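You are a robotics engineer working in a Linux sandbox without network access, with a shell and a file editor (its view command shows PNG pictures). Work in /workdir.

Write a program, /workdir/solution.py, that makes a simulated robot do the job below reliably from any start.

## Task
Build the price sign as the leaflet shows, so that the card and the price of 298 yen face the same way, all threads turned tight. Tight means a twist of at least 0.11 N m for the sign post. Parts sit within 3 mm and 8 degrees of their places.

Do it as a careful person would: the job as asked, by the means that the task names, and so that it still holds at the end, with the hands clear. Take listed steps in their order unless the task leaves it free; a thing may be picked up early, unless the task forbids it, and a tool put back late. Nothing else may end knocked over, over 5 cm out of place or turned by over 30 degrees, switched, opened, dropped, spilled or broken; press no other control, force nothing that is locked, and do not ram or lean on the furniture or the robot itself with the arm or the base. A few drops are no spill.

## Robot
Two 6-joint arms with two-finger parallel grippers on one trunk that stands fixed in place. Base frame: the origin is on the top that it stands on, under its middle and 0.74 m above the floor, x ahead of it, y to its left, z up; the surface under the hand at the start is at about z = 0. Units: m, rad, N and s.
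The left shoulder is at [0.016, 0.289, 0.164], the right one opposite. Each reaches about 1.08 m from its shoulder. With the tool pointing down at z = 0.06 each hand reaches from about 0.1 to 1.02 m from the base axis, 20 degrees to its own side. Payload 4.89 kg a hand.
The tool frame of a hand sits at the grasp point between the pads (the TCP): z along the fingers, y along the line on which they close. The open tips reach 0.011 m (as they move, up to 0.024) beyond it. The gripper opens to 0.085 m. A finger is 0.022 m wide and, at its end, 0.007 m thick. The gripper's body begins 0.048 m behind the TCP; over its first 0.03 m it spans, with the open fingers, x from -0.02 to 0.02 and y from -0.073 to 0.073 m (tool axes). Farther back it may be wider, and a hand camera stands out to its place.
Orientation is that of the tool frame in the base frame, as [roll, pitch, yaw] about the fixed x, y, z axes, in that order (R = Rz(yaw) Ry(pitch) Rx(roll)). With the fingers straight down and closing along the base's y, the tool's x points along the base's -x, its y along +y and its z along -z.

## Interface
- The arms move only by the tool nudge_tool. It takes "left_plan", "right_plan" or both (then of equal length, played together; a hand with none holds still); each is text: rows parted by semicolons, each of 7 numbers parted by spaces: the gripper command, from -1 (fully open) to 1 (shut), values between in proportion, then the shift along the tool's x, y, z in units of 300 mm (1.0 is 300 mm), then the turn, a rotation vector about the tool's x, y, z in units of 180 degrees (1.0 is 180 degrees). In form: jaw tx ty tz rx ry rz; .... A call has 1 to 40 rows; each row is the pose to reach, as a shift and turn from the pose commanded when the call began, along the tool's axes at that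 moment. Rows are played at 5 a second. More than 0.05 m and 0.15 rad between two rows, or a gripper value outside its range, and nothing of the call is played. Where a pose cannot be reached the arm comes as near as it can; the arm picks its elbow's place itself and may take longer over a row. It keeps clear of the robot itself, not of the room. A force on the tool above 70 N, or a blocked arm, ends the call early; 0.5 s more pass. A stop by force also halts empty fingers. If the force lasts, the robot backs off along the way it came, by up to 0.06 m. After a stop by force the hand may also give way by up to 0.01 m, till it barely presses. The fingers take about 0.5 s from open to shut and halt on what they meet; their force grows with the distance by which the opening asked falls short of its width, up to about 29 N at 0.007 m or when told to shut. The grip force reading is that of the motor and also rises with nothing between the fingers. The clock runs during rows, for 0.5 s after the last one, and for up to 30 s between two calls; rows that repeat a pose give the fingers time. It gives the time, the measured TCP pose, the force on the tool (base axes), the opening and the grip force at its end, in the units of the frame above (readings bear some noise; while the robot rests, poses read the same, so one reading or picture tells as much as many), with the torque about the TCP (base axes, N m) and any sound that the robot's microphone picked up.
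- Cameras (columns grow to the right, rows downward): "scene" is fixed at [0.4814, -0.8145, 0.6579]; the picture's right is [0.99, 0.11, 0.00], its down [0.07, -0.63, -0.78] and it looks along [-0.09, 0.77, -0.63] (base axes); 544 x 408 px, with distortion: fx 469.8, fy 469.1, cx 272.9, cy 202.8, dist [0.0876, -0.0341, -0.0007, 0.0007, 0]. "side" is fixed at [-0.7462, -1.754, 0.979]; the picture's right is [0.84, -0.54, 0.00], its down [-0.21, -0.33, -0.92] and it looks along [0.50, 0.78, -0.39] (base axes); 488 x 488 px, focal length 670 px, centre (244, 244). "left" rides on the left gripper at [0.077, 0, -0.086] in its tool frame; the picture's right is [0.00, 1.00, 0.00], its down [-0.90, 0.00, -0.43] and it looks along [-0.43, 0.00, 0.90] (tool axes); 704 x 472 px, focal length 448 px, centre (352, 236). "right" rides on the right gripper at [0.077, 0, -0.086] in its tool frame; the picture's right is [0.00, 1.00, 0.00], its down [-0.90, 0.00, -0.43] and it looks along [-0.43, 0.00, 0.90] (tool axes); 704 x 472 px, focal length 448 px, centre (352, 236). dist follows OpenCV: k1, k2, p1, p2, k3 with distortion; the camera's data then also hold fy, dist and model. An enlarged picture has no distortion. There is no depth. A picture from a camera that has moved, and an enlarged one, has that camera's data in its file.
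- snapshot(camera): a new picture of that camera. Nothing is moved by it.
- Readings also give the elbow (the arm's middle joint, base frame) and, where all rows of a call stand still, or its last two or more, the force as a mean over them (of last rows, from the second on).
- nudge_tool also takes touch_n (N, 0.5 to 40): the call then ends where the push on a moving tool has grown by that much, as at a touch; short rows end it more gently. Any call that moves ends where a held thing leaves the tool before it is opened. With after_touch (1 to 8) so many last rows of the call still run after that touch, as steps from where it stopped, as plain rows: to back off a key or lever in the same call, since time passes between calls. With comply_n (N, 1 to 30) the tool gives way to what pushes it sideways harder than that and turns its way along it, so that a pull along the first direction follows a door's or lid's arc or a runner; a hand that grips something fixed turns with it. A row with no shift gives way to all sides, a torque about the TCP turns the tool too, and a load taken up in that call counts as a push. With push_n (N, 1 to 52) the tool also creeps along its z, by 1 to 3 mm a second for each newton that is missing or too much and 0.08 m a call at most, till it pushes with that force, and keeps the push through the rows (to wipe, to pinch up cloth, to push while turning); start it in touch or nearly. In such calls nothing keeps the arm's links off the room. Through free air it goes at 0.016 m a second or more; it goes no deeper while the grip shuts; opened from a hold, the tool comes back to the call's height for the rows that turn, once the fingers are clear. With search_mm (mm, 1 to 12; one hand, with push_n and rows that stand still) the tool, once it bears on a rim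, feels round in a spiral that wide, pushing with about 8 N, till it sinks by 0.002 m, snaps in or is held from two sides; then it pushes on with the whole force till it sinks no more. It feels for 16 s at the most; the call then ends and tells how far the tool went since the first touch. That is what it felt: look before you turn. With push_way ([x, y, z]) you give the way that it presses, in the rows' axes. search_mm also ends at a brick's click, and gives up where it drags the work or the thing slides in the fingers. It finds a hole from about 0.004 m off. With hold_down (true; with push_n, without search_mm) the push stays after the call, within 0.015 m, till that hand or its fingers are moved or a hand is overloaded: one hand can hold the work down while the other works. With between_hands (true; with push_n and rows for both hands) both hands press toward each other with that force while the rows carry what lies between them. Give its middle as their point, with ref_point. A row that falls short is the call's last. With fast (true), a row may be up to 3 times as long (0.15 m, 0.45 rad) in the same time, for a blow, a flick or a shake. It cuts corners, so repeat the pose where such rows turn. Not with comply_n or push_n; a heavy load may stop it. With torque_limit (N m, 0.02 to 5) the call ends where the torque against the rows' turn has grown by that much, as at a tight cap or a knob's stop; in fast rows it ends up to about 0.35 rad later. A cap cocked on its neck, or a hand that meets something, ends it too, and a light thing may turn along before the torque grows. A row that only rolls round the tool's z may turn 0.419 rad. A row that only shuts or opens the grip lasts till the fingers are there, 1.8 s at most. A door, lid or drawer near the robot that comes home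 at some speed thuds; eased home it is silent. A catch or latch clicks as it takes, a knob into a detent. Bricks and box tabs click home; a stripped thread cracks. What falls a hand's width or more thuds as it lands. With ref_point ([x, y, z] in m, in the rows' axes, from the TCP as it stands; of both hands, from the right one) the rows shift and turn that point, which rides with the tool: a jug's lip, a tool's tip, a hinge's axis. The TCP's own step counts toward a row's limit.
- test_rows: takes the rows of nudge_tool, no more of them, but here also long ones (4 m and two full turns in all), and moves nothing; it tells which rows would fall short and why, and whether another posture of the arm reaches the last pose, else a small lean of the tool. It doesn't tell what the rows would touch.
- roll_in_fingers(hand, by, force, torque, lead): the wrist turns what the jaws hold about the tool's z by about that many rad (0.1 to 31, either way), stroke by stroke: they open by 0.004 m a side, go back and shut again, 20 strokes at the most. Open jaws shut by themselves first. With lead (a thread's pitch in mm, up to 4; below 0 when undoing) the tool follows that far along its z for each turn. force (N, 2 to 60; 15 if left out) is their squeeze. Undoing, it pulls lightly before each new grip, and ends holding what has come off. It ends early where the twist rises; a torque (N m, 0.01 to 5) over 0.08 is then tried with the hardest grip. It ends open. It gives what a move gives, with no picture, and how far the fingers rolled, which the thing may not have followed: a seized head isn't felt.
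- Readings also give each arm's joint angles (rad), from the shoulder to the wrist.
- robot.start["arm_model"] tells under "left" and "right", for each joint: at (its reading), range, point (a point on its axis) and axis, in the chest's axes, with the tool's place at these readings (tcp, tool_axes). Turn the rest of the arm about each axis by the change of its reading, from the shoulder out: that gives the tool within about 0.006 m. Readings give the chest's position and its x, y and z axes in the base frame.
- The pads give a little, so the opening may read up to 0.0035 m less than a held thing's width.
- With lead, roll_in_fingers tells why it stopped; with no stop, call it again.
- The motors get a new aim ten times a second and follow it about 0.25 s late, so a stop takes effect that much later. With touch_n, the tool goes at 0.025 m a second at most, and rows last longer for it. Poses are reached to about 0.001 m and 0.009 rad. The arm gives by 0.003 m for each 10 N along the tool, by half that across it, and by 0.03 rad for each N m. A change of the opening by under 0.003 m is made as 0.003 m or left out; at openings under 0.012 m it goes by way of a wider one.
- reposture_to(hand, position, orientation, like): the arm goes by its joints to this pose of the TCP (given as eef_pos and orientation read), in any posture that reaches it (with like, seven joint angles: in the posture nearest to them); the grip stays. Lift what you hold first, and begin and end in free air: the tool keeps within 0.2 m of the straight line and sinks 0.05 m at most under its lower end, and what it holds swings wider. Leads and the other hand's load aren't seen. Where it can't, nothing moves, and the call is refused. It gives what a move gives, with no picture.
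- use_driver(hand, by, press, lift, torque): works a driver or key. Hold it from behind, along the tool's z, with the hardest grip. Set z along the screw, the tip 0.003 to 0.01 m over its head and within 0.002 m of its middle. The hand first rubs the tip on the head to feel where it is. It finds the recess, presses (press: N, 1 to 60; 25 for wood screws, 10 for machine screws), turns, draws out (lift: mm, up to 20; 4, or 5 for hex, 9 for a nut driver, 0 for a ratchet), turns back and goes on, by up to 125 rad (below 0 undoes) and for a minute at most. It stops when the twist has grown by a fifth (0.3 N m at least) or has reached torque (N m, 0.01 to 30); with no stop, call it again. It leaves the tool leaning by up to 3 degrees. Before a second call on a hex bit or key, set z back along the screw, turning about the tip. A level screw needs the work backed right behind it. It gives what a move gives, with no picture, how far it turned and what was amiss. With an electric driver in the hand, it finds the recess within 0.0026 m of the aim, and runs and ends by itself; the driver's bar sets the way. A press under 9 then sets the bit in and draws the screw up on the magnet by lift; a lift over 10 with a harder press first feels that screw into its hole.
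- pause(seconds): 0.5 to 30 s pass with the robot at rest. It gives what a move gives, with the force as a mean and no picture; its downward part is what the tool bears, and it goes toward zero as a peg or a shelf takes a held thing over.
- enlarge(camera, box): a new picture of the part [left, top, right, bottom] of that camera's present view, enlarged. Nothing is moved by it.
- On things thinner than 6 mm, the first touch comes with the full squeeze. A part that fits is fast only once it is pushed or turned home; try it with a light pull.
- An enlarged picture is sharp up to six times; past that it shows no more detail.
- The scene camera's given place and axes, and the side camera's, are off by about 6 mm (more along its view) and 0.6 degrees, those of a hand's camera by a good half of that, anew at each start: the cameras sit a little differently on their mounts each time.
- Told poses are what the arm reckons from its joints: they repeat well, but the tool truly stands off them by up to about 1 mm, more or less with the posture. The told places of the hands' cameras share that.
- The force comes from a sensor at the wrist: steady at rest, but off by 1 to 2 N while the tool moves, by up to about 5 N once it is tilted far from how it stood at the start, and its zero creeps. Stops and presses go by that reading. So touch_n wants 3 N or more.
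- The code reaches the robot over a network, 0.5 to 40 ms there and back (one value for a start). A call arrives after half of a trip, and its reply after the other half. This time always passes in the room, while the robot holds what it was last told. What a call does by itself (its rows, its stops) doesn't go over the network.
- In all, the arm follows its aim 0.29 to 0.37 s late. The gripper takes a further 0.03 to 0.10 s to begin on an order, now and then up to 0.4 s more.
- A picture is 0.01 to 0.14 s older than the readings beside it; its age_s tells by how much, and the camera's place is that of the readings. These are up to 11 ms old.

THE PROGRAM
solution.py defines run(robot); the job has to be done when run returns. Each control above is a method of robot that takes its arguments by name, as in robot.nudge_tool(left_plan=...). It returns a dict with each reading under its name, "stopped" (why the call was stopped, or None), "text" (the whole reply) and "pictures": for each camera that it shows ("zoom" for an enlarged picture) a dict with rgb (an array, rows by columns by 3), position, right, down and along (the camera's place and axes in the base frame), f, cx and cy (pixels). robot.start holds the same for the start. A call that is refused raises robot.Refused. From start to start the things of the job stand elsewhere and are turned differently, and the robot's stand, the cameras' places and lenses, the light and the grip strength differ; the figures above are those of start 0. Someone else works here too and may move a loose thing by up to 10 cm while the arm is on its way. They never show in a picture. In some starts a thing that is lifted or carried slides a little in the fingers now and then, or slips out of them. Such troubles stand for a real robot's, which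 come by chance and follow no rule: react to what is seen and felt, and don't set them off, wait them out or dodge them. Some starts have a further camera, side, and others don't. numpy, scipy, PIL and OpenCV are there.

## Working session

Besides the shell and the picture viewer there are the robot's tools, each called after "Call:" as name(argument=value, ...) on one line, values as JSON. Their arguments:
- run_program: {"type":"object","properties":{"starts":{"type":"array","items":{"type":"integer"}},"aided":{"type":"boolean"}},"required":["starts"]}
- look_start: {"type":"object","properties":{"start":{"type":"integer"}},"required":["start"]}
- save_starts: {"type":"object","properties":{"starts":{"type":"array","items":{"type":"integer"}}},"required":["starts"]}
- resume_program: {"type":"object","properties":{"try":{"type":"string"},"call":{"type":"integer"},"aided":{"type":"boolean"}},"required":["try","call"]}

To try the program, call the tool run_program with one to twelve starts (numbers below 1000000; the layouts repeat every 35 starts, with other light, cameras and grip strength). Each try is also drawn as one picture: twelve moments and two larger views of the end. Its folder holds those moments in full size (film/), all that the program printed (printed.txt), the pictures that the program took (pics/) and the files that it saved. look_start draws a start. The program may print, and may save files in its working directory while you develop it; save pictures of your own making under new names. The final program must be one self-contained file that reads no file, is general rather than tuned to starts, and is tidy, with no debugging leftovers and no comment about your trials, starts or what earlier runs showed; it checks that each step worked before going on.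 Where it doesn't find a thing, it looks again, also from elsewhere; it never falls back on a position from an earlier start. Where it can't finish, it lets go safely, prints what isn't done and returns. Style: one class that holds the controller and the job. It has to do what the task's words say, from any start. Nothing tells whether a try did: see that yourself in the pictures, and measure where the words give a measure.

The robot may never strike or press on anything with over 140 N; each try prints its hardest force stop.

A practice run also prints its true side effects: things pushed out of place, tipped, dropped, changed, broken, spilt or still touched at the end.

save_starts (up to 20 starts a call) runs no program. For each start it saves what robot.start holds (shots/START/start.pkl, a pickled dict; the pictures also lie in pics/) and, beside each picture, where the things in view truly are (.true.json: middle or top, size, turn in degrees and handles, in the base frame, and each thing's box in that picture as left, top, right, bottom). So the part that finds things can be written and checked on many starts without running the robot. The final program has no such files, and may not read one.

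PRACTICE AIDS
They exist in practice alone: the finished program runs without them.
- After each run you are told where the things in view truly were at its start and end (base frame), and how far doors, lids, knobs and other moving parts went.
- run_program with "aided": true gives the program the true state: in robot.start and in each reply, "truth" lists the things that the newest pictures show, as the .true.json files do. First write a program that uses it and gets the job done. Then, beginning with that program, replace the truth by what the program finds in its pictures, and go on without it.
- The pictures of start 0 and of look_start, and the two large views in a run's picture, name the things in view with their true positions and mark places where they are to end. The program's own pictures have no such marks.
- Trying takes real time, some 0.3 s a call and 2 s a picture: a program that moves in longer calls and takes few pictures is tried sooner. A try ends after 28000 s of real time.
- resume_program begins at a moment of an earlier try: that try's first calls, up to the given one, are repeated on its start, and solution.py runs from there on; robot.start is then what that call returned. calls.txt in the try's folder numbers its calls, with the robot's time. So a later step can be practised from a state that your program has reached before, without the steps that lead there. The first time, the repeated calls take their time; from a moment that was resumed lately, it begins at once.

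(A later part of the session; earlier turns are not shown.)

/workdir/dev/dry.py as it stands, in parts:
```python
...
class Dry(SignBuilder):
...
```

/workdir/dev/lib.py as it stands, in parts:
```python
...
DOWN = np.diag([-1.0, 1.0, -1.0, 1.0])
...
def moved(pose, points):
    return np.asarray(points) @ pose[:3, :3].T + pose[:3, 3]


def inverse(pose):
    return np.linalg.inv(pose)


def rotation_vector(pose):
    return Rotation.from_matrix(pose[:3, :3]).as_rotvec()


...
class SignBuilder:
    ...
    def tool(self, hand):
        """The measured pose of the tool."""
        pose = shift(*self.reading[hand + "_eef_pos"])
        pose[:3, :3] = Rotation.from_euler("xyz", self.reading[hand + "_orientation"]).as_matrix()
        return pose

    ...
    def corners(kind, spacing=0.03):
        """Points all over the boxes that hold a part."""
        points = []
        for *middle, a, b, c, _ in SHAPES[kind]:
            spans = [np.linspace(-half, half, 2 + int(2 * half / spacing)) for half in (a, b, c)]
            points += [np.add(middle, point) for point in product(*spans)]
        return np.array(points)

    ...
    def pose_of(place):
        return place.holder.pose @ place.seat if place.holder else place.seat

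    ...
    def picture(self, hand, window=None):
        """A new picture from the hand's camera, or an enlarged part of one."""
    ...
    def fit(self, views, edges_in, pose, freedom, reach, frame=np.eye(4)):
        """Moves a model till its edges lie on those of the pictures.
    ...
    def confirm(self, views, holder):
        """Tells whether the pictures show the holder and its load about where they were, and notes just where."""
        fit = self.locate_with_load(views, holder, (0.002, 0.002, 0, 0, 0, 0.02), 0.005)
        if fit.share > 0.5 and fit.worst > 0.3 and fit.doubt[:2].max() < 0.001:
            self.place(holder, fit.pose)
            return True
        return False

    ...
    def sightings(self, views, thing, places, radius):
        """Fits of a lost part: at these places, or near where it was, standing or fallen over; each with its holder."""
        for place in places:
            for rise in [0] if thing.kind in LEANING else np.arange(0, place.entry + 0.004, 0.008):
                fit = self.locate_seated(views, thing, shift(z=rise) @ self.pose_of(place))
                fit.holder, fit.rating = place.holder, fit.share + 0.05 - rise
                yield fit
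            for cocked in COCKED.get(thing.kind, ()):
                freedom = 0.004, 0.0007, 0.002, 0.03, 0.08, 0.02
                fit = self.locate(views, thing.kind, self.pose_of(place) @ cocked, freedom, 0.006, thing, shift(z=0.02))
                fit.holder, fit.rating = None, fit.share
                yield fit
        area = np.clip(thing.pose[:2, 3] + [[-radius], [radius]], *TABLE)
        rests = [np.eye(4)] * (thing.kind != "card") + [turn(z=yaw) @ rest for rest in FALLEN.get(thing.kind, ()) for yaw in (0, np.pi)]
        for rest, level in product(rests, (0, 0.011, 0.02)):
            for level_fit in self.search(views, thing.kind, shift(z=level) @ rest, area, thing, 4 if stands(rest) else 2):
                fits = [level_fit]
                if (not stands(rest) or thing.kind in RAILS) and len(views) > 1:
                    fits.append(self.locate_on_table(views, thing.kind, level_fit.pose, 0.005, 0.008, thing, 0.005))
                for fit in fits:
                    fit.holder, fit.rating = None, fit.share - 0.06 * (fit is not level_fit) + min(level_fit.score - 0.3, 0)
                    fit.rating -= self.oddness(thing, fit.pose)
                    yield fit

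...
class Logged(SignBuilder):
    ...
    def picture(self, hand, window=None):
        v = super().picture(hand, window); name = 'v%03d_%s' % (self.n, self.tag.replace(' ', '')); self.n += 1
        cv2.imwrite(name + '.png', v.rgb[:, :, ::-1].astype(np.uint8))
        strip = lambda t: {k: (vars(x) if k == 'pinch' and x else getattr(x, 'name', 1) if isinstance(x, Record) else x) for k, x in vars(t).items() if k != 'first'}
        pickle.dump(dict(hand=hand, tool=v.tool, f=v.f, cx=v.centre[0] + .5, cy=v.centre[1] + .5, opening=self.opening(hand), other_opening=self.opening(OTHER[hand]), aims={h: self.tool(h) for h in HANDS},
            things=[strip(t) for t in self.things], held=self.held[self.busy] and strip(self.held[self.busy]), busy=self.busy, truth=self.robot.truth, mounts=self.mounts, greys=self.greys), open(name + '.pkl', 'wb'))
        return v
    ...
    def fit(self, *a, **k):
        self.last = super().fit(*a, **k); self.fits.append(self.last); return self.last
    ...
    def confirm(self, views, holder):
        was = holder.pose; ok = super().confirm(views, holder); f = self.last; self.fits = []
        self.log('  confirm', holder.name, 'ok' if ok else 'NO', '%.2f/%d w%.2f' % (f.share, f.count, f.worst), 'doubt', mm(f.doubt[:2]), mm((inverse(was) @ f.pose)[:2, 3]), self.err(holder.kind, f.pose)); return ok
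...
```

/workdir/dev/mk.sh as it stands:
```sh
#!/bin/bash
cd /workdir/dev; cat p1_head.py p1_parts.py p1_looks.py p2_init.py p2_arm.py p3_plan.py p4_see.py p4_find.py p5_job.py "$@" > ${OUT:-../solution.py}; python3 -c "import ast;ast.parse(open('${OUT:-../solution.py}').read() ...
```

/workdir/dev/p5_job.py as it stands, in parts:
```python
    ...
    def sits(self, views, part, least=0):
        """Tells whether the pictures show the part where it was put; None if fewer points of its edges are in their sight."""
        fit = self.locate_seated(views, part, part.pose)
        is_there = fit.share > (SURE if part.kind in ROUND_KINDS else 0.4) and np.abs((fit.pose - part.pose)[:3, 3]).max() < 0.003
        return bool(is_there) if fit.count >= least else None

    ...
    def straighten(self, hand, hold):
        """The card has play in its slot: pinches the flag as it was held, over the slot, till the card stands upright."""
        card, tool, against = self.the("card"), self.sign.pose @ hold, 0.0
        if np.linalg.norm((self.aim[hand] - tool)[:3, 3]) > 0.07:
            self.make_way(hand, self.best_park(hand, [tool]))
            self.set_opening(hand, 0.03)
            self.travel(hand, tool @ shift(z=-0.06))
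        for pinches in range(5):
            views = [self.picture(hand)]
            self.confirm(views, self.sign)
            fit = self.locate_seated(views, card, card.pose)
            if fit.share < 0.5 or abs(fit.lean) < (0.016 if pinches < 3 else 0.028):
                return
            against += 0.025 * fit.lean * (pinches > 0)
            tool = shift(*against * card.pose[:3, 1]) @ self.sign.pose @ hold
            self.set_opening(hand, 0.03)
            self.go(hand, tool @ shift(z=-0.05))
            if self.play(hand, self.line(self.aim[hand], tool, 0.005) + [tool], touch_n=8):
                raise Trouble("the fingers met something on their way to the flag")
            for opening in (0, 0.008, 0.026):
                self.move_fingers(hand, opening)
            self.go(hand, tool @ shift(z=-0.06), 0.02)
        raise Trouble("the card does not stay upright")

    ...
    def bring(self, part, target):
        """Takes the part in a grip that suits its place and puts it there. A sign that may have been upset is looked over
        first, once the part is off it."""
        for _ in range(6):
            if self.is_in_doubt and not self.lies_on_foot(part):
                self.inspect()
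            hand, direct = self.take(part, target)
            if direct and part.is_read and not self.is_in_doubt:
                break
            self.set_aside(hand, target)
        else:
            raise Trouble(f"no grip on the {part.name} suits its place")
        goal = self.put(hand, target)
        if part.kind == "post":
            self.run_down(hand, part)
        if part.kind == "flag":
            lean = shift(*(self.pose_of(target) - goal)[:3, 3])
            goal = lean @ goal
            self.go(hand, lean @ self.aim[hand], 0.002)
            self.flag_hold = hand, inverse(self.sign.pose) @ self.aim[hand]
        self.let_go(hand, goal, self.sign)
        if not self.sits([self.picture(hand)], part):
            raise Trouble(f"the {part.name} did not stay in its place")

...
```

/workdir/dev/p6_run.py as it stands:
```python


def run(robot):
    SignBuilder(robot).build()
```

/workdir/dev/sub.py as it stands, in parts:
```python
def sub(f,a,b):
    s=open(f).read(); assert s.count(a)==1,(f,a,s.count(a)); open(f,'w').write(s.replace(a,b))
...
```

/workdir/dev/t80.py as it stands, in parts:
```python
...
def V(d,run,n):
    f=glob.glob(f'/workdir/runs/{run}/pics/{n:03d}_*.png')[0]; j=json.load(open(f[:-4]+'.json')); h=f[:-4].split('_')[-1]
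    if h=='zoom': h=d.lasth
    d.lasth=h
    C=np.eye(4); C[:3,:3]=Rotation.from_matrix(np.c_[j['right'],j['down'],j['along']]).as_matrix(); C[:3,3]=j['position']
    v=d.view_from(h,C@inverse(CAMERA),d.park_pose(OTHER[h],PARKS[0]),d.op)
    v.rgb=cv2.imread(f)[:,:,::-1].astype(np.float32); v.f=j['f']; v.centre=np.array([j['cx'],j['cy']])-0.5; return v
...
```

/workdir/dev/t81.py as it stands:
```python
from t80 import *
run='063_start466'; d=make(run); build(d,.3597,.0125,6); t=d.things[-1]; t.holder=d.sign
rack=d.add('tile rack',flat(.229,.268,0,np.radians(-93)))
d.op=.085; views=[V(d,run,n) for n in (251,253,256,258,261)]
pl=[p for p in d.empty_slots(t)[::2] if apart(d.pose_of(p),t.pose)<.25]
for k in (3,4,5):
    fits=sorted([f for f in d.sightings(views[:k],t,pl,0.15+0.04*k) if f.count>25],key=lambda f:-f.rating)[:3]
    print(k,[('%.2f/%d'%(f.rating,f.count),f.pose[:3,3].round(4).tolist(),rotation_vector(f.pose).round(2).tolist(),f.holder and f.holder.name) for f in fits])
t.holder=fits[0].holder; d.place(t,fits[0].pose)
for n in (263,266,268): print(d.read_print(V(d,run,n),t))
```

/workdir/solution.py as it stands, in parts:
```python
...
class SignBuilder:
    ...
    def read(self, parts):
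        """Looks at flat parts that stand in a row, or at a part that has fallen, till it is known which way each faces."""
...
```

```bash
cd /workdir/dev; python3 - <<'E'
from t80 import *
d=Dry(466%35); d.op=.02
for n in (239,248,276,278,282):
    v=V(d,'063_start466',n); print(n,v.tool[:3,3].round(4),np.degrees(rotation_vector(v.tool@inverse(DOWN))).round(1),v.tool[:3,2].round(3))
E
sed -n 150,330p ../runs/063_start471/calls.txt | awk '{print $4}' | uniq -c | awk '{printf "%s%s ", $1, substr($2,1,1)}'; echo; grep -n roll ../runs/063_start471/calls.txt; grep -n "def stands" -A4 p1_*.py; grep -n "TIGHT\|FIRM" p1_*.py
```

```text
239 [ 0.36   -0.0094  0.1709] [ -0.2   0.1 -90.1] [-0.003 -0.002 -1.   ]
248 [ 0.3624 -0.0087  0.1655] [ -1.1   0.6 -90. ] [-0.019 -0.005 -1.   ]
276 [0.3651 0.003  0.2256] [ -6.2  -2.5 -87.9] [-0.04  -0.098 -0.994]
278 [ 0.3607 -0.0055  0.1414] [ -6.3  -2.4 -90.9] [-0.045 -0.096 -0.994]
282 [ 0.3613 -0.005   0.1406] [ -6.4  -2.4 -92.5] [-0.046 -0.096 -0.994]
1p 1n 1p 1n 1p 1n 1p 1n 1p 1n 1p 1n 1p 1n 1p 4n 1s 1n 5p 2n 1p 1n 1p 1n 1p 1n 1p 1n 1p 1n 1p 1n 1p 1n 1p 1n 1p 1n 1p 1n 1p 1n 1p 1n 1p 1n 1p 1n 1p 1n 1p 1n 1p 1n 1p 4n 1s 1n 5p 2n 1p 1n 1p 1n 1p 1n 1p 1n 1p 1n 1p 1n 1p 1n 1p 1n 1p 1n 1p 1n 1p 1n 1p 1n 1p 1n 1p 1n 1p 1n 1p 1n 1p 1n 1p 4n 1s 1n 5p 2n 1p 1n 1p 1n 1p 1n 1p 1n 1p 1n 1p 1n 1p 1n 1p 1n 1p 1n 1p 1n 1p 1n 1p 1n 1p 1n 1p 1n 1p 1n 1p 1n 1p 1n 1p 5n 1s 1n 1s 1n 1s 1n 1s 1n 1s 1n 1s 2n 1s 2n 1s 
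50:50 165.7 s roll_in_fingers
51:51 202.7 s roll_in_fingers
114:114 341.7 s roll_in_fingers
115:115 384.4 s roll_in_fingers
p1_head.py:81:def stands(pose):
p1_head.py-82-    return pose[2, 2] > 0.95
p1_head.py-83-
p1_head.py-84-
p1_head.py-85-def unit(v):
p1_parts.py:63:TIGHT, FIRM = 0.135, 0.24
```

```bash
cd /workdir/dev; python3 - <<'E'
from sub import *
sub('p5_job.py','''        if not self.sits([self.picture(hand)], part):
''','''        views = [self.picture(hand)]
        if not (self.sits(views, part) or self.confirm(views, self.sign) and self.sits(views, part)):
''')
sub('p4_find.py','''                fit.holder, fit.rating = None, fit.share
                yield fit
''','''                # A fit that ends up close to the seat rather speaks for the part sitting in it.
                is_close = np.abs(moved(fit.pose, outline) - moved(self.pose_of(place), outline)).max() < 0.009
                fit.holder, fit.rating = None, fit.share - 0.2 * is_close
                yield fit
''')
sub('p4_find.py','''each with its holder."""
        for place in places:''','''each with its holder."""
        outline = self.corners(thing.kind)
        for place in places:''')
E
OUT=lib.py ./mk.sh x_log.py; (python3 t81.py > a.txt 2>&1 &); timeout 60 python3 dry.py 0 22 2>&1 | tail -3; sleep 5; cat a.txt; ./mk.sh p6_run.py; python3 tidy.py; mkdir -p bak/v6; cp p*.py bak/v6; cp ../solution.py bak/final6.py; diff bak/final5.py ../solution.py
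```

```text
22 ok cpu 35 tile yen:l36 ASIDE
unused []
attrs never read set()
2160 lines; longest 137 over 140: 0 over 120: 95
[]
1375a1376
>         outline = self.corners(thing.kind)
1384c1385,1387
<                 fit.holder, fit.rating = None, fit.share
---
>                 # A fit that ends up close to the seat rather speaks for the part sitting in it.
>                 is_close = np.abs(moved(fit.pose, outline) - moved(self.pose_of(place), outline)).max() < 0.009
>                 fit.holder, fit.rating = None, fit.share - 0.2 * is_close
2078c2081,2082
<         if not self.sits([self.picture(hand)], part):
---
>         views = [self.picture(hand)]
>         if not (self.sits(views, part) or self.confirm(views, self.sign) and self.sits(views, part)):
```

```bash
sleep 10; cat /workdir/dev/a.txt
```

```text
3 [('0.92/29', [0.3601, -0.0236, 0.0685], [-0.73, -0.76, -1.42], None), ('0.65/31', [0.3599, -0.0273, 0.0701], [-0.82, -0.84, -1.39], None), ('0.53/97', [0.2241, 0.1679, 0.006], [-0.0, -0.0, -1.61], 'tile rack')]
4 [('1.00/60', [0.3597, -0.0078, 0.056], [-0.0, -0.0, -1.57], 'foot'), ('0.81/96', [0.3595, -0.0241, 0.0716], [-0.83, -0.83, -1.4], None), ('0.72/58', [0.3594, -0.0193, 0.0675], [-0.46, -0.45, -1.56], None)]
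5 [('0.97/97', [0.3599, -0.0078, 0.056], [-0.0, -0.0, -1.56], 'foot'), ('0.70/92', [0.3596, -0.0174, 0.0636], [-0.26, -0.21, -1.51], None), ('0.70/97', [0.3612, -0.0224, 0.0704], [-0.76, -0.72, -1.42], None)]
True
True
True
```

Call:
run_program(starts=[477,478,479,480,481,482,483,484,485,486])

```text
start 477: the program ran to its end; ended at 985 s after 394 calls; force stops 0; side effects: none; picture: runs/064_start477/film.png
truly, at the start (base frame, m): spacer tube middle [0.301, -0.322, 0.026], turned 60.0 degrees; red end cap middle [0.369, -0.256, 0.013], turned 89.0 degrees; spacer tube middle [0.186, -0.173, 0.026], turned -113.0 degrees; red end cap middle [0.11, -0.093, 0.013], turned -58.0 degrees; black price rail middle [0.505, 0.183, 0.011], turned -92.0 degrees; red card rail middle [0.249, -0.053, 0.011], turned 97.0 degrees; yen tile middle [0.245, 0.449, 0.034], turned -66.0 degrees; eight tile middle [0.285, 0.357, 0.034], turned -66.0 degrees; two tile middle [0.305, 0.312, 0.034], turned -66.0 degrees; nine tile middle [0.325, 0.266, 0.034], turned -66.0 degrees; croquette card middle [0.432, 0.333, 0.051], turned -93.0 degrees; orange offer flag middle [0.288, -0.243, 0.033], turned 19.0 degrees; sign post middle [0.459, -0.19, 0.088], turned 77.0 degrees; sign post middle [0.44, -0.268, 0.088], turned 77.0 degrees; price sign leaflet middle [0.628, -0.201, 0.133], turned -85.0 degrees; peg block middle [0.449, -0.229, 0.012], turned -103.0 degrees
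truly, at the end (base frame, m): spacer tube middle [0.362, -0.048, 0.098], turned 120.0 degrees; red end cap middle [0.362, -0.048, 0.159], turned 178.0 degrees; spacer tube middle [0.363, 0.162, 0.098], turned -113.0 degrees; red end cap middle [0.363, 0.161, 0.159], turned -28.0 degrees; black price rail middle [0.362, 0.056, 0.061], turned -90.0 degrees; red card rail middle [0.362, 0.057, 0.135], turned 89.0 degrees; yen tile middle [0.361, -0.008, 0.084], turned -90.0 degrees; eight tile middle [0.362, 0.035, 0.084], turned -90.0 degrees; two tile middle [0.362, 0.121, 0.084], turned -90.0 degrees; nine tile middle [0.362, 0.078, 0.084], turned -90.0 degrees; croquette card middle [0.362, 0.057, 0.175], turned -91.0 degrees; orange offer flag middle [0.363, 0.056, 0.241], turned 89.0 degrees; sign post middle [0.363, 0.162, 0.086], turned 89.0 degrees; sign post middle [0.361, -0.048, 0.086], turned 91.0 degrees; tasting cup middle [0.344, -0.73, 0.025], turned 90.0 degrees; tasting cup middle [0.262, -0.73, 0.025], turned 90.0 degrees
The sign is built.

start 478: the program ran to its end; ended at 1067 s after 421 calls; force stops 0; side effects: none; picture: runs/064_start478/film.png
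truly, at the start (base frame, m): spacer tube middle [0.233, 0.035, 0.026], turned 19.0 degrees; red end cap middle [0.274, 0.118, 0.013], turned -133.0 degrees; spacer tube middle [0.299, -0.293, 0.026], turned -43.0 degrees; red end cap middle [0.364, -0.374, 0.013], turned 20.0 degrees; black price rail middle [0.471, 0.153, 0.011], turned -103.0 degrees; red card rail middle [0.223, -0.263, 0.011], turned -95.0 degrees; yen tile middle [0.322, 0.507, 0.034], turned -108.0 degrees; eight tile middle [0.291, 0.412, 0.034], turned -108.0 degrees; two tile middle [0.276, 0.364, 0.034], turned -108.0 degrees; nine tile middle [0.261, 0.317, 0.034], turned -108.0 degrees; croquette card middle [0.422, 0.404, 0.051], turned -85.0 degrees; orange offer flag middle [0.278, -0.089, 0.033], turned -107.0 degrees; sign post middle [0.422, -0.084, 0.088], turned 88.0 degrees; sign post middle [0.419, -0.164, 0.088], turned 88.0 degrees; price sign leaflet middle [0.644, -0.041, 0.133], turned -87.0 degrees; card rack middle [0.423, 0.404, 0.01], turned -85.0 degrees
truly, at the end (base frame, m): spacer tube middle [0.36, 0.215, 0.098], turned 18.0 degrees; red end cap middle [0.359, 0.215, 0.159], turned -103.0 degrees; spacer tube middle [0.36, 0.006, 0.098], turned 16.0 degrees; red end cap middle [0.359, 0.006, 0.159], turned 140.0 degrees; black price rail middle [0.359, 0.111, 0.061], turned -90.0 degrees; red card rail middle [0.359, 0.111, 0.135], turned -90.0 degrees; yen tile middle [0.359, 0.046, 0.084], turned -90.0 degrees; eight tile middle [0.359, 0.089, 0.084], turned -90.0 degrees; two tile middle [0.359, 0.175, 0.084], turned -90.0 degrees; nine tile middle [0.359, 0.132, 0.084], turned -90.0 degrees; croquette card middle [0.36, 0.11, 0.175], turned -90.0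 degrees; orange offer flag middle [0.36, 0.111, 0.241], turned -90.0 degrees; sign post middle [0.36, 0.215, 0.086], turned 121.0 degrees; sign post middle [0.359, 0.005, 0.086], turned 89.0 degrees; tasting cup middle [0.344, -0.68, 0.025], turned 90.0 degrees; clay teapot middle [0.193, -0.807, 0.032], turned 0.0 degrees
The sign is built.

start 479: the program ran to its end; ended at 906 s after 378 calls; force stops 0; side effects: none; picture: runs/064_start479/film.png
truly, at the start (base frame, m): spacer tube middle [0.474, -0.126, 0.026], turned -158.0 degrees; red end cap middle [0.112, -0.09, 0.013], turned 104.0 degrees; spacer tube middle [0.395, -0.448, 0.026], turned 172.0 degrees; red end cap middle [0.347, -0.432, 0.013], turned 53.0 degrees; black price rail middle [0.22, 0.1, 0.011], turned -110.0 degrees; red card rail middle [0.116, -0.288, 0.011], turned -11.0 degrees; yen tile middle [0.325, 0.408, 0.034], turned -88.0 degrees; eight tile middle [0.329, 0.308, 0.034], turned -88.0 degrees; two tile middle [0.332, 0.258, 0.034], turned -88.0 degrees; nine tile middle [0.334, 0.208, 0.034], turned -88.0 degrees; croquette card middle [0.54, 0.175, 0.051], turned -99.0 degrees; orange offer flag middle [0.457, -0.076, 0.033], turned -169.0 degrees; sign post middle [0.431, -0.254, 0.088], turned 108.0 degrees; sign post middle [0.456, -0.33, 0.088], turned 108.0 degrees; price sign leaflet middle [0.622, -0.226, 0.133], turned -88.0 degrees; peg block middle [0.443, -0.292, 0.012], turned -72.0 degrees
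truly, at the end (base frame, m): spacer tube middle [0.36, 0.115, 0.098], turned 172.0 degrees; red end cap middle [0.359, 0.115, 0.159], turned 104.0 degrees; spacer tube middle [0.36, -0.094, 0.098], turned -98.0 degrees; red end cap middle [0.359, -0.095, 0.159], turned 173.0 degrees; black price rail middle [0.36, 0.011, 0.061], turned -90.0 degrees; red card rail middle [0.36, 0.01, 0.135], turned 90.0 degrees; yen tile middle [0.36, -0.054, 0.084], turned -90.0 degrees; eight tile middle [0.359, -0.011, 0.084], turned -90.0 degrees; two tile middle [0.359, 0.076, 0.084], turned -90.0 degrees; nine tile middle [0.36, 0.032, 0.084], turned -90.0 degrees; croquette card middle [0.36, 0.01, 0.175], turned -90.0 degrees; orange offer flag middle [0.361, 0.01, 0.241], turned 90.0 degrees; sign post middle [0.36, 0.115, 0.086], turned 120.0 degrees; sign post middle [0.36, -0.095, 0.086], turned 90.0 degrees; tasting cup middle [0.344, -0.78, 0.025], turned 90.0 degrees; tasting cup middle [0.262, -0.78, 0.025], turned 90.0 degrees
The sign is built.

start 480: the program ran to its end; ended at 1109 s after 409 calls; force stops 0; side effects: none; picture: runs/064_start480/film.png
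truly, at the start (base frame, m): spacer tube middle [0.506, -0.483, 0.026], turned 27.0 degrees; red end cap middle [0.122, -0.154, 0.013], turned 100.0 degrees; spacer tube middle [0.198, -0.125, 0.026], turned 103.0 degrees; red end cap middle [0.184, -0.19, 0.013], turned -116.0 degrees; black price rail middle [0.148, 0.244, 0.011], turned 136.0 degrees; red card rail middle [0.263, -0.291, 0.011], turned 96.0 degrees; yen tile middle [0.309, 0.327, 0.034], turned -91.0 degrees; eight tile middle [0.308, 0.227, 0.034], turned -91.0 degrees; two tile middle [0.307, 0.177, 0.034], turned -91.0 degrees; nine tile middle [0.306, 0.127, 0.034], turned -91.0 degrees; croquette card middle [0.466, 0.209, 0.051], turned -126.0 degrees; orange offer flag middle [0.344, -0.553, 0.033], turned 164.0 degrees; sign post middle [0.386, -0.377, 0.088], turned 112.0 degrees; sign post middle [0.416, -0.451, 0.088], turned 112.0 degrees; price sign leaflet middle [0.645, -0.322, 0.133], turned -89.0 degrees; peg block middle [0.401, -0.414, 0.012], turned -68.0 degrees
truly, at the end (base frame, m): spacer tube middle [0.36, -0.195, 0.098], turned 116.0 degrees; red end cap middle [0.359, -0.195, 0.159], turned 130.0 degrees; spacer tube middle [0.36, 0.015, 0.098], turned 104.0 degrees; red end cap middle [0.36, 0.015, 0.159], turned -56.0 degrees; black price rail middle [0.36, -0.09, 0.061], turned 90.0 degrees; red card rail middle [0.36, -0.091, 0.135], turned 90.0 degrees; yen tile middle [0.36, -0.154, 0.084], turned -90.0 degrees; eight tile middle [0.36, -0.112, 0.084], turned -90.0 degrees; two tile middle [0.36, -0.025, 0.084], turned -90.0 degrees; nine tile middle [0.36, -0.069, 0.084], turned -90.0 degrees; croquette card middle [0.36, -0.091, 0.175], turned -90.0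 degrees; orange offer flag middle [0.361, -0.09, 0.241], turned -90.0 degrees; sign post middle [0.36, 0.015, 0.086], turned 135.0 degrees; sign post middle [0.359, -0.195, 0.086], turned 165.0 degrees; tasting cup middle [0.344, -0.88, 0.025], turned 90.0 degrees; tasting cup middle [0.262, -0.88, 0.025], turned 90.0 degrees
The sign is built.

start 481: the program ran to its end; ended at 1210 s after 510 calls; force stops 0; side effects: none; picture: runs/064_start481/film.png
truly, at the start (base frame, m): spacer tube middle [0.342, -0.105, 0.026], turned -179.0 degrees; red end cap middle [0.198, -0.188, 0.013], turned 33.0 degrees; spacer tube middle [0.341, -0.332, 0.026], turned -125.0 degrees; red end cap middle [0.223, -0.404, 0.013], turned -107.0 degrees; black price rail middle [0.163, 0.251, 0.011], turned 115.0 degrees; red card rail middle [0.194, -0.004, 0.011], turned -50.0 degrees; yen tile middle [0.285, 0.464, 0.034], turned -92.0 degrees; eight tile middle [0.282, 0.364, 0.034], turned -92.0 degrees; two tile middle [0.281, 0.314, 0.034], turned -92.0 degrees; nine tile middle [0.279, 0.264, 0.034], turned -92.0 degrees; croquette card middle [0.482, 0.279, 0.051], turned -99.0 degrees; orange offer flag middle [0.273, -0.219, 0.033], turned -55.0 degrees; sign post middle [0.414, -0.143, 0.088], turned 89.0 degrees; sign post middle [0.413, -0.223, 0.088], turned 89.0 degrees; price sign leaflet middle [0.623, -0.106, 0.133], turned -81.0 degrees; card rack middle [0.483, 0.278, 0.01], turned -99.0 degrees
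truly, at the end (base frame, m): spacer tube middle [0.359, 0.166, 0.098], turned -179.0 degrees; red end cap middle [0.359, 0.165, 0.159], turned 93.0 degrees; spacer tube middle [0.359, -0.044, 0.098], turned -66.0 degrees; red end cap middle [0.359, -0.044, 0.159], turned -45.0 degrees; black price rail middle [0.359, 0.061, 0.061], turned -90.0 degrees; red card rail middle [0.359, 0.061, 0.135], turned -90.0 degrees; yen tile middle [0.359, -0.004, 0.084], turned -90.0 degrees; eight tile middle [0.359, 0.039, 0.084], turned -90.0 degrees; two tile middle [0.359, 0.125, 0.084], turned -90.0 degrees; nine tile middle [0.359, 0.083, 0.084], turned -90.0 degrees; croquette card middle [0.359, 0.061, 0.175], turned -90.0 degrees; orange offer flag middle [0.359, 0.06, 0.241], turned 90.0 degrees; sign post middle [0.359, 0.165, 0.086], turned 90.0 degrees; sign post middle [0.359, -0.045, 0.086], turned 120.0 degrees; tasting cup middle [0.344, -0.73, 0.025], turned 90.0 degrees; tasting cup middle [0.262, -0.73, 0.025], turned 90.0 degrees
black rail: the black rail sits too far askew in the fingers
The sign is built.

start 482: the program ran to its end; ended at 952 s after 388 calls; force stops 0; side effects: none; picture: runs/064_start482/film.png
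truly, at the start (base frame, m): spacer tube middle [0.28, -0.135, 0.026], turned 2.0 degrees; red end cap middle [0.185, -0.322, 0.013], turned 103.0 degrees; spacer tube middle [0.279, -0.192, 0.026], turned -44.0 degrees; red end cap middle [0.396, -0.386, 0.013], turned -101.0 degrees; black price rail middle [0.226, 0.189, 0.011], turned 93.0 degrees; red card rail middle [0.113, -0.124, 0.011], turned 105.0 degrees; yen tile middle [0.332, 0.44, 0.034], turned -86.0 degrees; eight tile middle [0.34, 0.34, 0.034], turned -86.0 degrees; two tile middle [0.344, 0.291, 0.034], turned -86.0 degrees; nine tile middle [0.348, 0.241, 0.034], turned -86.0 degrees; croquette card middle [0.524, 0.237, 0.051], turned -58.0 degrees; orange offer flag middle [0.236, -0.475, 0.033], turned -116.0 degrees; sign post middle [0.475, -0.141, 0.088], turned 91.0 degrees; sign post middle [0.477, -0.221, 0.088], turned 91.0 degrees; price sign leaflet middle [0.639, -0.143, 0.133], turned -86.0 degrees; card rack middle [0.525, 0.238, 0.01], turned -58.0 degrees
truly, at the end (base frame, m): spacer tube middle [0.358, 0.116, 0.098], turned 3.0 degrees; red end cap middle [0.358, 0.116, 0.159], turned 163.0 degrees; spacer tube middle [0.361, -0.094, 0.098], turned -44.0 degrees; red end cap middle [0.36, -0.094, 0.159], turned 18.0 degrees; black price rail middle [0.359, 0.01, 0.061], turned 91.0 degrees; red card rail middle [0.359, 0.011, 0.135], turned 90.0 degrees; yen tile middle [0.36, -0.055, 0.084], turned -89.0 degrees; eight tile middle [0.359, -0.012, 0.084], turned -89.0 degrees; two tile middle [0.359, 0.075, 0.084], turned -89.0 degrees; nine tile middle [0.359, 0.032, 0.084], turned -89.0 degrees; croquette card middle [0.36, 0.011, 0.175], turned -89.0 degrees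; orange offer flag middle [0.36, 0.012, 0.241], turned -89.0 degrees; sign post middle [0.358, 0.116, 0.086], turned 87.0 degrees; sign post middle [0.36, -0.094, 0.086], turned 90.0 degrees; tasting cup middle [0.344, -0.78, 0.025], turned 90.0 degrees; tasting cup middle [0.262, -0.78, 0.025], turned 90.0 degrees
The sign is built.

start 483: the program ran to its end; ended at 1088 s after 518 calls; force stops 0; side effects: none; picture: runs/064_start483/film.png
truly, at the start (base frame, m): spacer tube middle [0.403, -0.272, 0.026], turned 100.0 degrees; red end cap middle [0.282, -0.216, 0.013], turned -89.0 degrees; spacer tube middle [0.47, -0.067, 0.026], turned -119.0 degrees; red end cap middle [0.131, -0.278, 0.013], turned 35.0 degrees; black price rail middle [0.233, 0.063, 0.011], turned -85.0 degrees; red card rail middle [0.141, -0.077, 0.011], turned -82.0 degrees; yen tile middle [0.305, 0.436, 0.034], turned -89.0 degrees; eight tile middle [0.307, 0.336, 0.034], turned -89.0 degrees; two tile middle [0.308, 0.286, 0.034], turned -89.0 degrees; nine tile middle [0.31, 0.236, 0.034], turned -89.0 degrees; croquette card middle [0.496, 0.256, 0.051], turned -125.0 degrees; orange offer flag middle [0.215, -0.181, 0.033], turned 1.0 degrees; sign post middle [0.475, -0.193, 0.088], turned 103.0 degrees; sign post middle [0.493, -0.271, 0.088], turned 103.0 degrees; price sign leaflet middle [0.654, -0.251, 0.133], turned -93.0 degrees; peg block middle [0.484, -0.232, 0.012], turned -77.0 degrees
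truly, at the end (base frame, m): spacer tube middle [0.36, -0.095, 0.098], turned 101.0 degrees; red end cap middle [0.36, 0.115, 0.159], turned -119.0 degrees; spacer tube middle [0.36, 0.115, 0.098], turned -149.0 degrees; red end cap middle [0.359, -0.094, 0.159], turned 36.0 degrees; black price rail middle [0.36, 0.01, 0.061], turned -90.0 degrees; red card rail middle [0.36, 0.01, 0.135], turned -90.0 degrees; yen tile middle [0.36, -0.055, 0.084], turned -90.0 degrees; eight tile middle [0.36, -0.012, 0.084], turned -90.0 degrees; two tile middle [0.36, 0.074, 0.084], turned -90.0 degrees; nine tile middle [0.36, 0.031, 0.084], turned -90.0 degrees; croquette card middle [0.36, 0.01, 0.175], turned -90.0 degrees; orange offer flag middle [0.36, 0.01, 0.241], turned 90.0 degrees; sign post middle [0.36, 0.115, 0.086], turned 121.0 degrees; sign post middle [0.359, -0.095, 0.086], turned 90.0 degrees; tasting cup middle [0.344, -0.78, 0.025], turned 90.0 degrees; tasting cup middle [0.262, -0.78, 0.025], turned 90.0 degrees
The sign is built.

start 484: the program ran to its end; ended at 885 s after 358 calls; force stops 0; side effects: none; picture: runs/064_start484/film.png
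truly, at the start (base frame, m): spacer tube middle [0.145, -0.175, 0.026], turned -44.0 degrees; red end cap middle [0.198, -0.311, 0.013], turned -62.0 degrees; spacer tube middle [0.279, -0.266, 0.026], turned 6.0 degrees; red end cap middle [0.234, -0.378, 0.013], turned -24.0 degrees; black price rail middle [0.243, 0.103, 0.011], turned 89.0 degrees; red card rail middle [0.169, 0.033, 0.011], turned 93.0 degrees; yen tile middle [0.306, 0.41, 0.034], turned -89.0 degrees; eight tile middle [0.308, 0.31, 0.034], turned -89.0 degrees; two tile middle [0.309, 0.26, 0.034], turned -89.0 degrees; nine tile middle [0.31, 0.21, 0.034], turned -89.0 degrees; croquette card middle [0.427, 0.286, 0.051], turned -60.0 degrees; orange offer flag middle [0.395, -0.52, 0.033], turned -115.0 degrees; sign post middle [0.373, -0.206, 0.088], turned 104.0 degrees; sign post middle [0.392, -0.284, 0.088], turned 104.0 degrees; price sign leaflet middle [0.637, -0.187, 0.133], turned -83.0 degrees; card rack middle [0.428, 0.287, 0.01], turned -60.0 degrees
truly, at the end (base frame, m): spacer tube middle [0.36, 0.116, 0.098], turned -44.0 degrees; red end cap middle [0.36, 0.116, 0.159], turned -64.0 degrees; spacer tube middle [0.36, -0.094, 0.098], turned 8.0 degrees; red end cap middle [0.36, -0.094, 0.159], turned 9.0 degrees; black price rail middle [0.36, 0.01, 0.061], turned 90.0 degrees; red card rail middle [0.36, 0.01, 0.135], turned 90.0 degrees; yen tile middle [0.36, -0.055, 0.084], turned -89.0 degrees; eight tile middle [0.36, -0.011, 0.084], turned -90.0 degrees; two tile middle [0.36, 0.075, 0.084], turned -90.0 degrees; nine tile middle [0.36, 0.031, 0.084], turned -90.0 degrees; croquette card middle [0.36, 0.01, 0.175], turned -90.0 degrees; orange offer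 flag middle [0.36, 0.01, 0.241], turned 90.0 degrees; sign post middle [0.36, 0.116, 0.086], turned 123.0 degrees; sign post middle [0.36, -0.094, 0.086], turned 90.0 degrees; tasting cup middle [0.344, -0.78, 0.025], turned 90.0 degrees; tasting cup middle [0.262, -0.78, 0.025], turned 90.0 degrees
The sign is built.

start 485: the program ran to its end; ended at 1075 s after 414 calls; force stops 0; side effects: none; picture: runs/064_start485/film.png
truly, at the start (base frame, m): spacer tube middle [0.428, -0.112, 0.026], turned 144.0 degrees; red end cap middle [0.142, -0.061, 0.013], turned -153.0 degrees; spacer tube middle [0.357, -0.431, 0.026], turned -126.0 degrees; red end cap middle [0.238, -0.238, 0.013], turned 175.0 degrees; black price rail middle [0.204, 0.306, 0.011], turned 110.0 degrees; red card rail middle [0.233, -0.003, 0.011], turned -99.0 degrees; yen tile middle [0.314, 0.462, 0.034], turned -87.0 degrees; eight tile middle [0.32, 0.362, 0.034], turned -87.0 degrees; two tile middle [0.322, 0.312, 0.034], turned -87.0 degrees; nine tile middle [0.325, 0.262, 0.034], turned -87.0 degrees; croquette card middle [0.431, 0.357, 0.051], turned -100.0 degrees; orange offer flag middle [0.196, -0.371, 0.033], turned -90.0 degrees; sign post middle [0.367, -0.217, 0.088], turned 104.0 degrees; sign post middle [0.387, -0.294, 0.088], turned 104.0 degrees; price sign leaflet middle [0.591, -0.093, 0.133], turned -90.0 degrees; card rack middle [0.432, 0.357, 0.01], turned -100.0 degrees
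truly, at the end (base frame, m): spacer tube middle [0.36, 0.165, 0.098], turned 112.0 degrees; red end cap middle [0.36, 0.166, 0.159], turned -124.0 degrees; spacer tube middle [0.36, -0.044, 0.098], turned 9.0 degrees; red end cap middle [0.36, -0.045, 0.159], turned -96.0 degrees; black price rail middle [0.36, 0.061, 0.061], turned 90.0 degrees; red card rail middle [0.36, 0.06, 0.135], turned -90.0 degrees; yen tile middle [0.36, -0.003, 0.084], turned -90.0 degrees; eight tile middle [0.36, 0.039, 0.084], turned -90.0 degrees; two tile middle [0.36, 0.125, 0.084], turned -90.0 degrees; nine tile middle [0.36, 0.083, 0.084], turned -90.0 degrees; croquette card middle [0.36, 0.06, 0.175], turned -90.0 degrees; orange offer flag middle [0.36, 0.06, 0.241], turned -90.0 degrees; sign post middle [0.36, 0.165, 0.086], turned 120.0 degrees; sign post middle [0.36, -0.045, 0.086], turned 180.0 degrees; tasting cup middle [0.344, -0.73, 0.025], turned 90.0 degrees; tasting cup middle [0.262, -0.73, 0.025], turned 90.0 degrees
tube: the right arm did not get there (stopped in row 8 (right hand): the held thing left the tool; the commanded pose is now the measured one)
tube: the right arm did not get there (stopped in row 20 (right hand): the held thing left the tool; the commanded pose is now the measured one)
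The sign is built.

start 486: the program ran to its end; ended at 1009 s after 452 calls; force stops 0; side effects: none; picture: runs/064_start486/film.png
truly, at the start (base frame, m): spacer tube middle [0.471, -0.15, 0.026], turned 85.0 degrees; red end cap middle [0.155, -0.214, 0.013], turned -93.0 degrees; spacer tube middle [0.331, -0.227, 0.026], turned 89.0 degrees; red end cap middle [0.164, -0.283, 0.013], turned 48.0 degrees; black price rail middle [0.454, 0.091, 0.011], turned 95.0 degrees; red card rail middle [0.173, 0.026, 0.011], turned 96.0 degrees; yen tile middle [0.349, 0.448, 0.034], turned -92.0 degrees; eight tile middle [0.346, 0.348, 0.034], turned -92.0 degrees; two tile middle [0.344, 0.298, 0.034], turned -92.0 degrees; nine tile middle [0.343, 0.248, 0.034], turned -92.0 degrees; croquette card middle [0.436, 0.342, 0.051], turned -84.0 degrees; orange offer flag middle [0.359, -0.363, 0.033], turned -42.0 degrees; sign post middle [0.442, -0.223, 0.088], turned 91.0 degrees; sign post middle [0.443, -0.303, 0.088], turned 91.0 degrees; price sign leaflet middle [0.628, -0.272, 0.133], turned -93.0 degrees; peg block middle [0.443, -0.263, 0.012], turned -89.0 degrees
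truly, at the end (base frame, m): spacer tube middle [0.362, 0.115, 0.098], turned 55.0 degrees; red end cap middle [0.363, 0.116, 0.159], turned -124.0 degrees; spacer tube middle [0.361, -0.095, 0.098], turned 89.0 degrees; red end cap middle [0.361, -0.094, 0.159], turned 47.0 degrees; black price rail middle [0.361, 0.01, 0.061], turned 89.0 degrees; red card rail middle [0.362, 0.011, 0.135], turned 90.0 degrees; yen tile middle [0.361, -0.054, 0.084], turned -91.0 degrees; eight tile middle [0.362, -0.011, 0.084], turned -91.0 degrees; two tile middle [0.362, 0.075, 0.084], turned -91.0 degrees; nine tile middle [0.362, 0.032, 0.084], turned -91.0 degrees; croquette card middle [0.362, 0.011, 0.175], turned -90.0 degrees; orange offer flag middle [0.362, 0.011, 0.241], turned 90.0 degrees; sign post middle [0.363, 0.115, 0.086], turned 120.0 degrees; sign post middle [0.361, -0.095, 0.086], turned 89.0 degrees; tasting cup middle [0.344, -0.78, 0.025], turned 90.0 degrees; tasting cup middle [0.262, -0.78, 0.025], turned 90.0 degrees
The sign is built.
```

```bash
cd /workdir; cmp solution.py runs/064_start477/solution.py && echo "same as tested"; (cd dev; python3 tidy.py); grep -nE "open\(|imread|imwrite|pickle|truth|np\.load|^class |^def run|print\(" solution.py | cut -c1-140
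python3 - <<'E'
import cv2,glob,re,numpy as np
ims=[]
for s in range(477,487):
    fs=sorted(glob.glob(f'runs/064_start{s}/pics/*.png')); f=[f for f in fs if 'left' in f or 'right' in f][-1]
    im=cv2.resize(cv2.imread(f)[::-1,::-1],(400,268)); cv2.putText(im,str(s),(6,22),0,0.7,(0,255,255),2); ims.append(im)
    seq=''.join(l.split()[3][0] for l in open(f'runs/064_start{s}/calls.txt') if len(l.split())>3)
    print(s,[[len(m)//2 for m in re.findall(r'pppppn((?:np)+)',post)] for post in re.split(r'r+',seq)[1:]])
ims+=[ims[0]*0]*2
cv2.imwrite('dev/m_end064.png',np.vstack([np.hstack(ims[i:i+4]) for i in range(0,12,4)]))
E
```

```text
same as tested
unused []
attrs never read set()
2160 lines; longest 137 over 140: 0 over 120: 95
[]
29:class Record:
36:class Trouble(Exception):
320:class SignBuilder:
1183:                print(f"look: {trouble}")
1289:    def read_print(self, view, part):
2131:            print(f"{step.name}: {mishap}")
2149:            print(f"Giving up: {mishap}.")
2156:        print(f"Not done: {left}." if left else "The sign is built.")
2159:def run(robot):
477 [[12], [8]]
478 [[18, 3], [12]]
479 [[9], [6]]
480 [[9], [10]]
481 [[18, 8], [18, 10]]
482 [[9], [9]]
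483 [[18, 18, 18, 10], [7]]
484 [[9], [7]]
485 [[6], [17]]
486 [[18, 10], [18, 5]]
```

View /workdir/dev/m_end064.png

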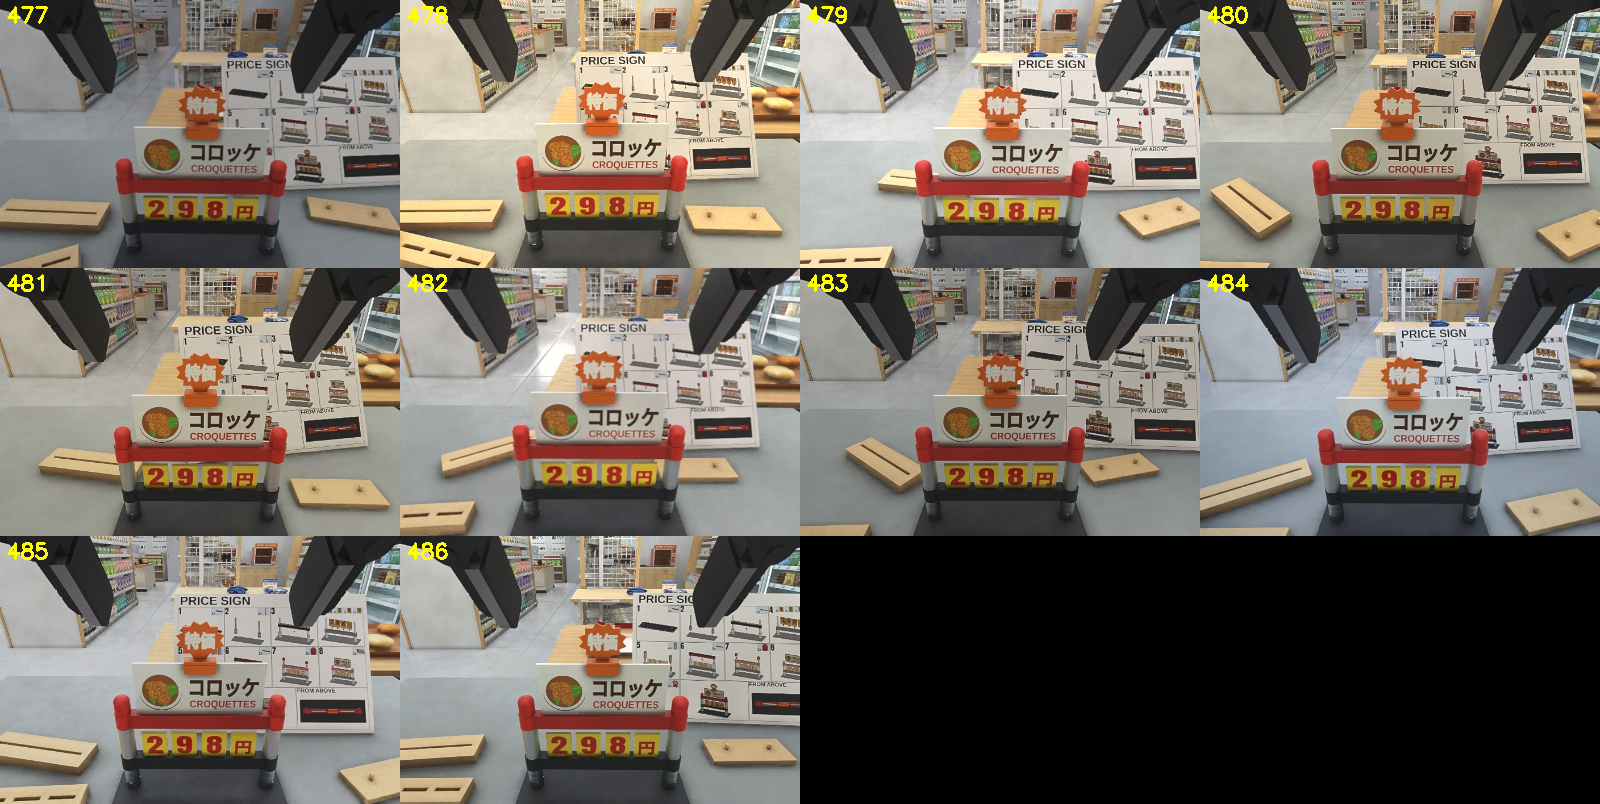

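```bash
cd /workdir && cmp solution.py dev/bak/final6.py && echo identical && python3 -c "import ast;ast.parse(open('solution.py').read());print('parses')" && wc -l solution.py && grep -nE "open\(|imwrite|imread|pickle|truth" solution.py | head
```

```text
identical
parses
2160 solution.py
```

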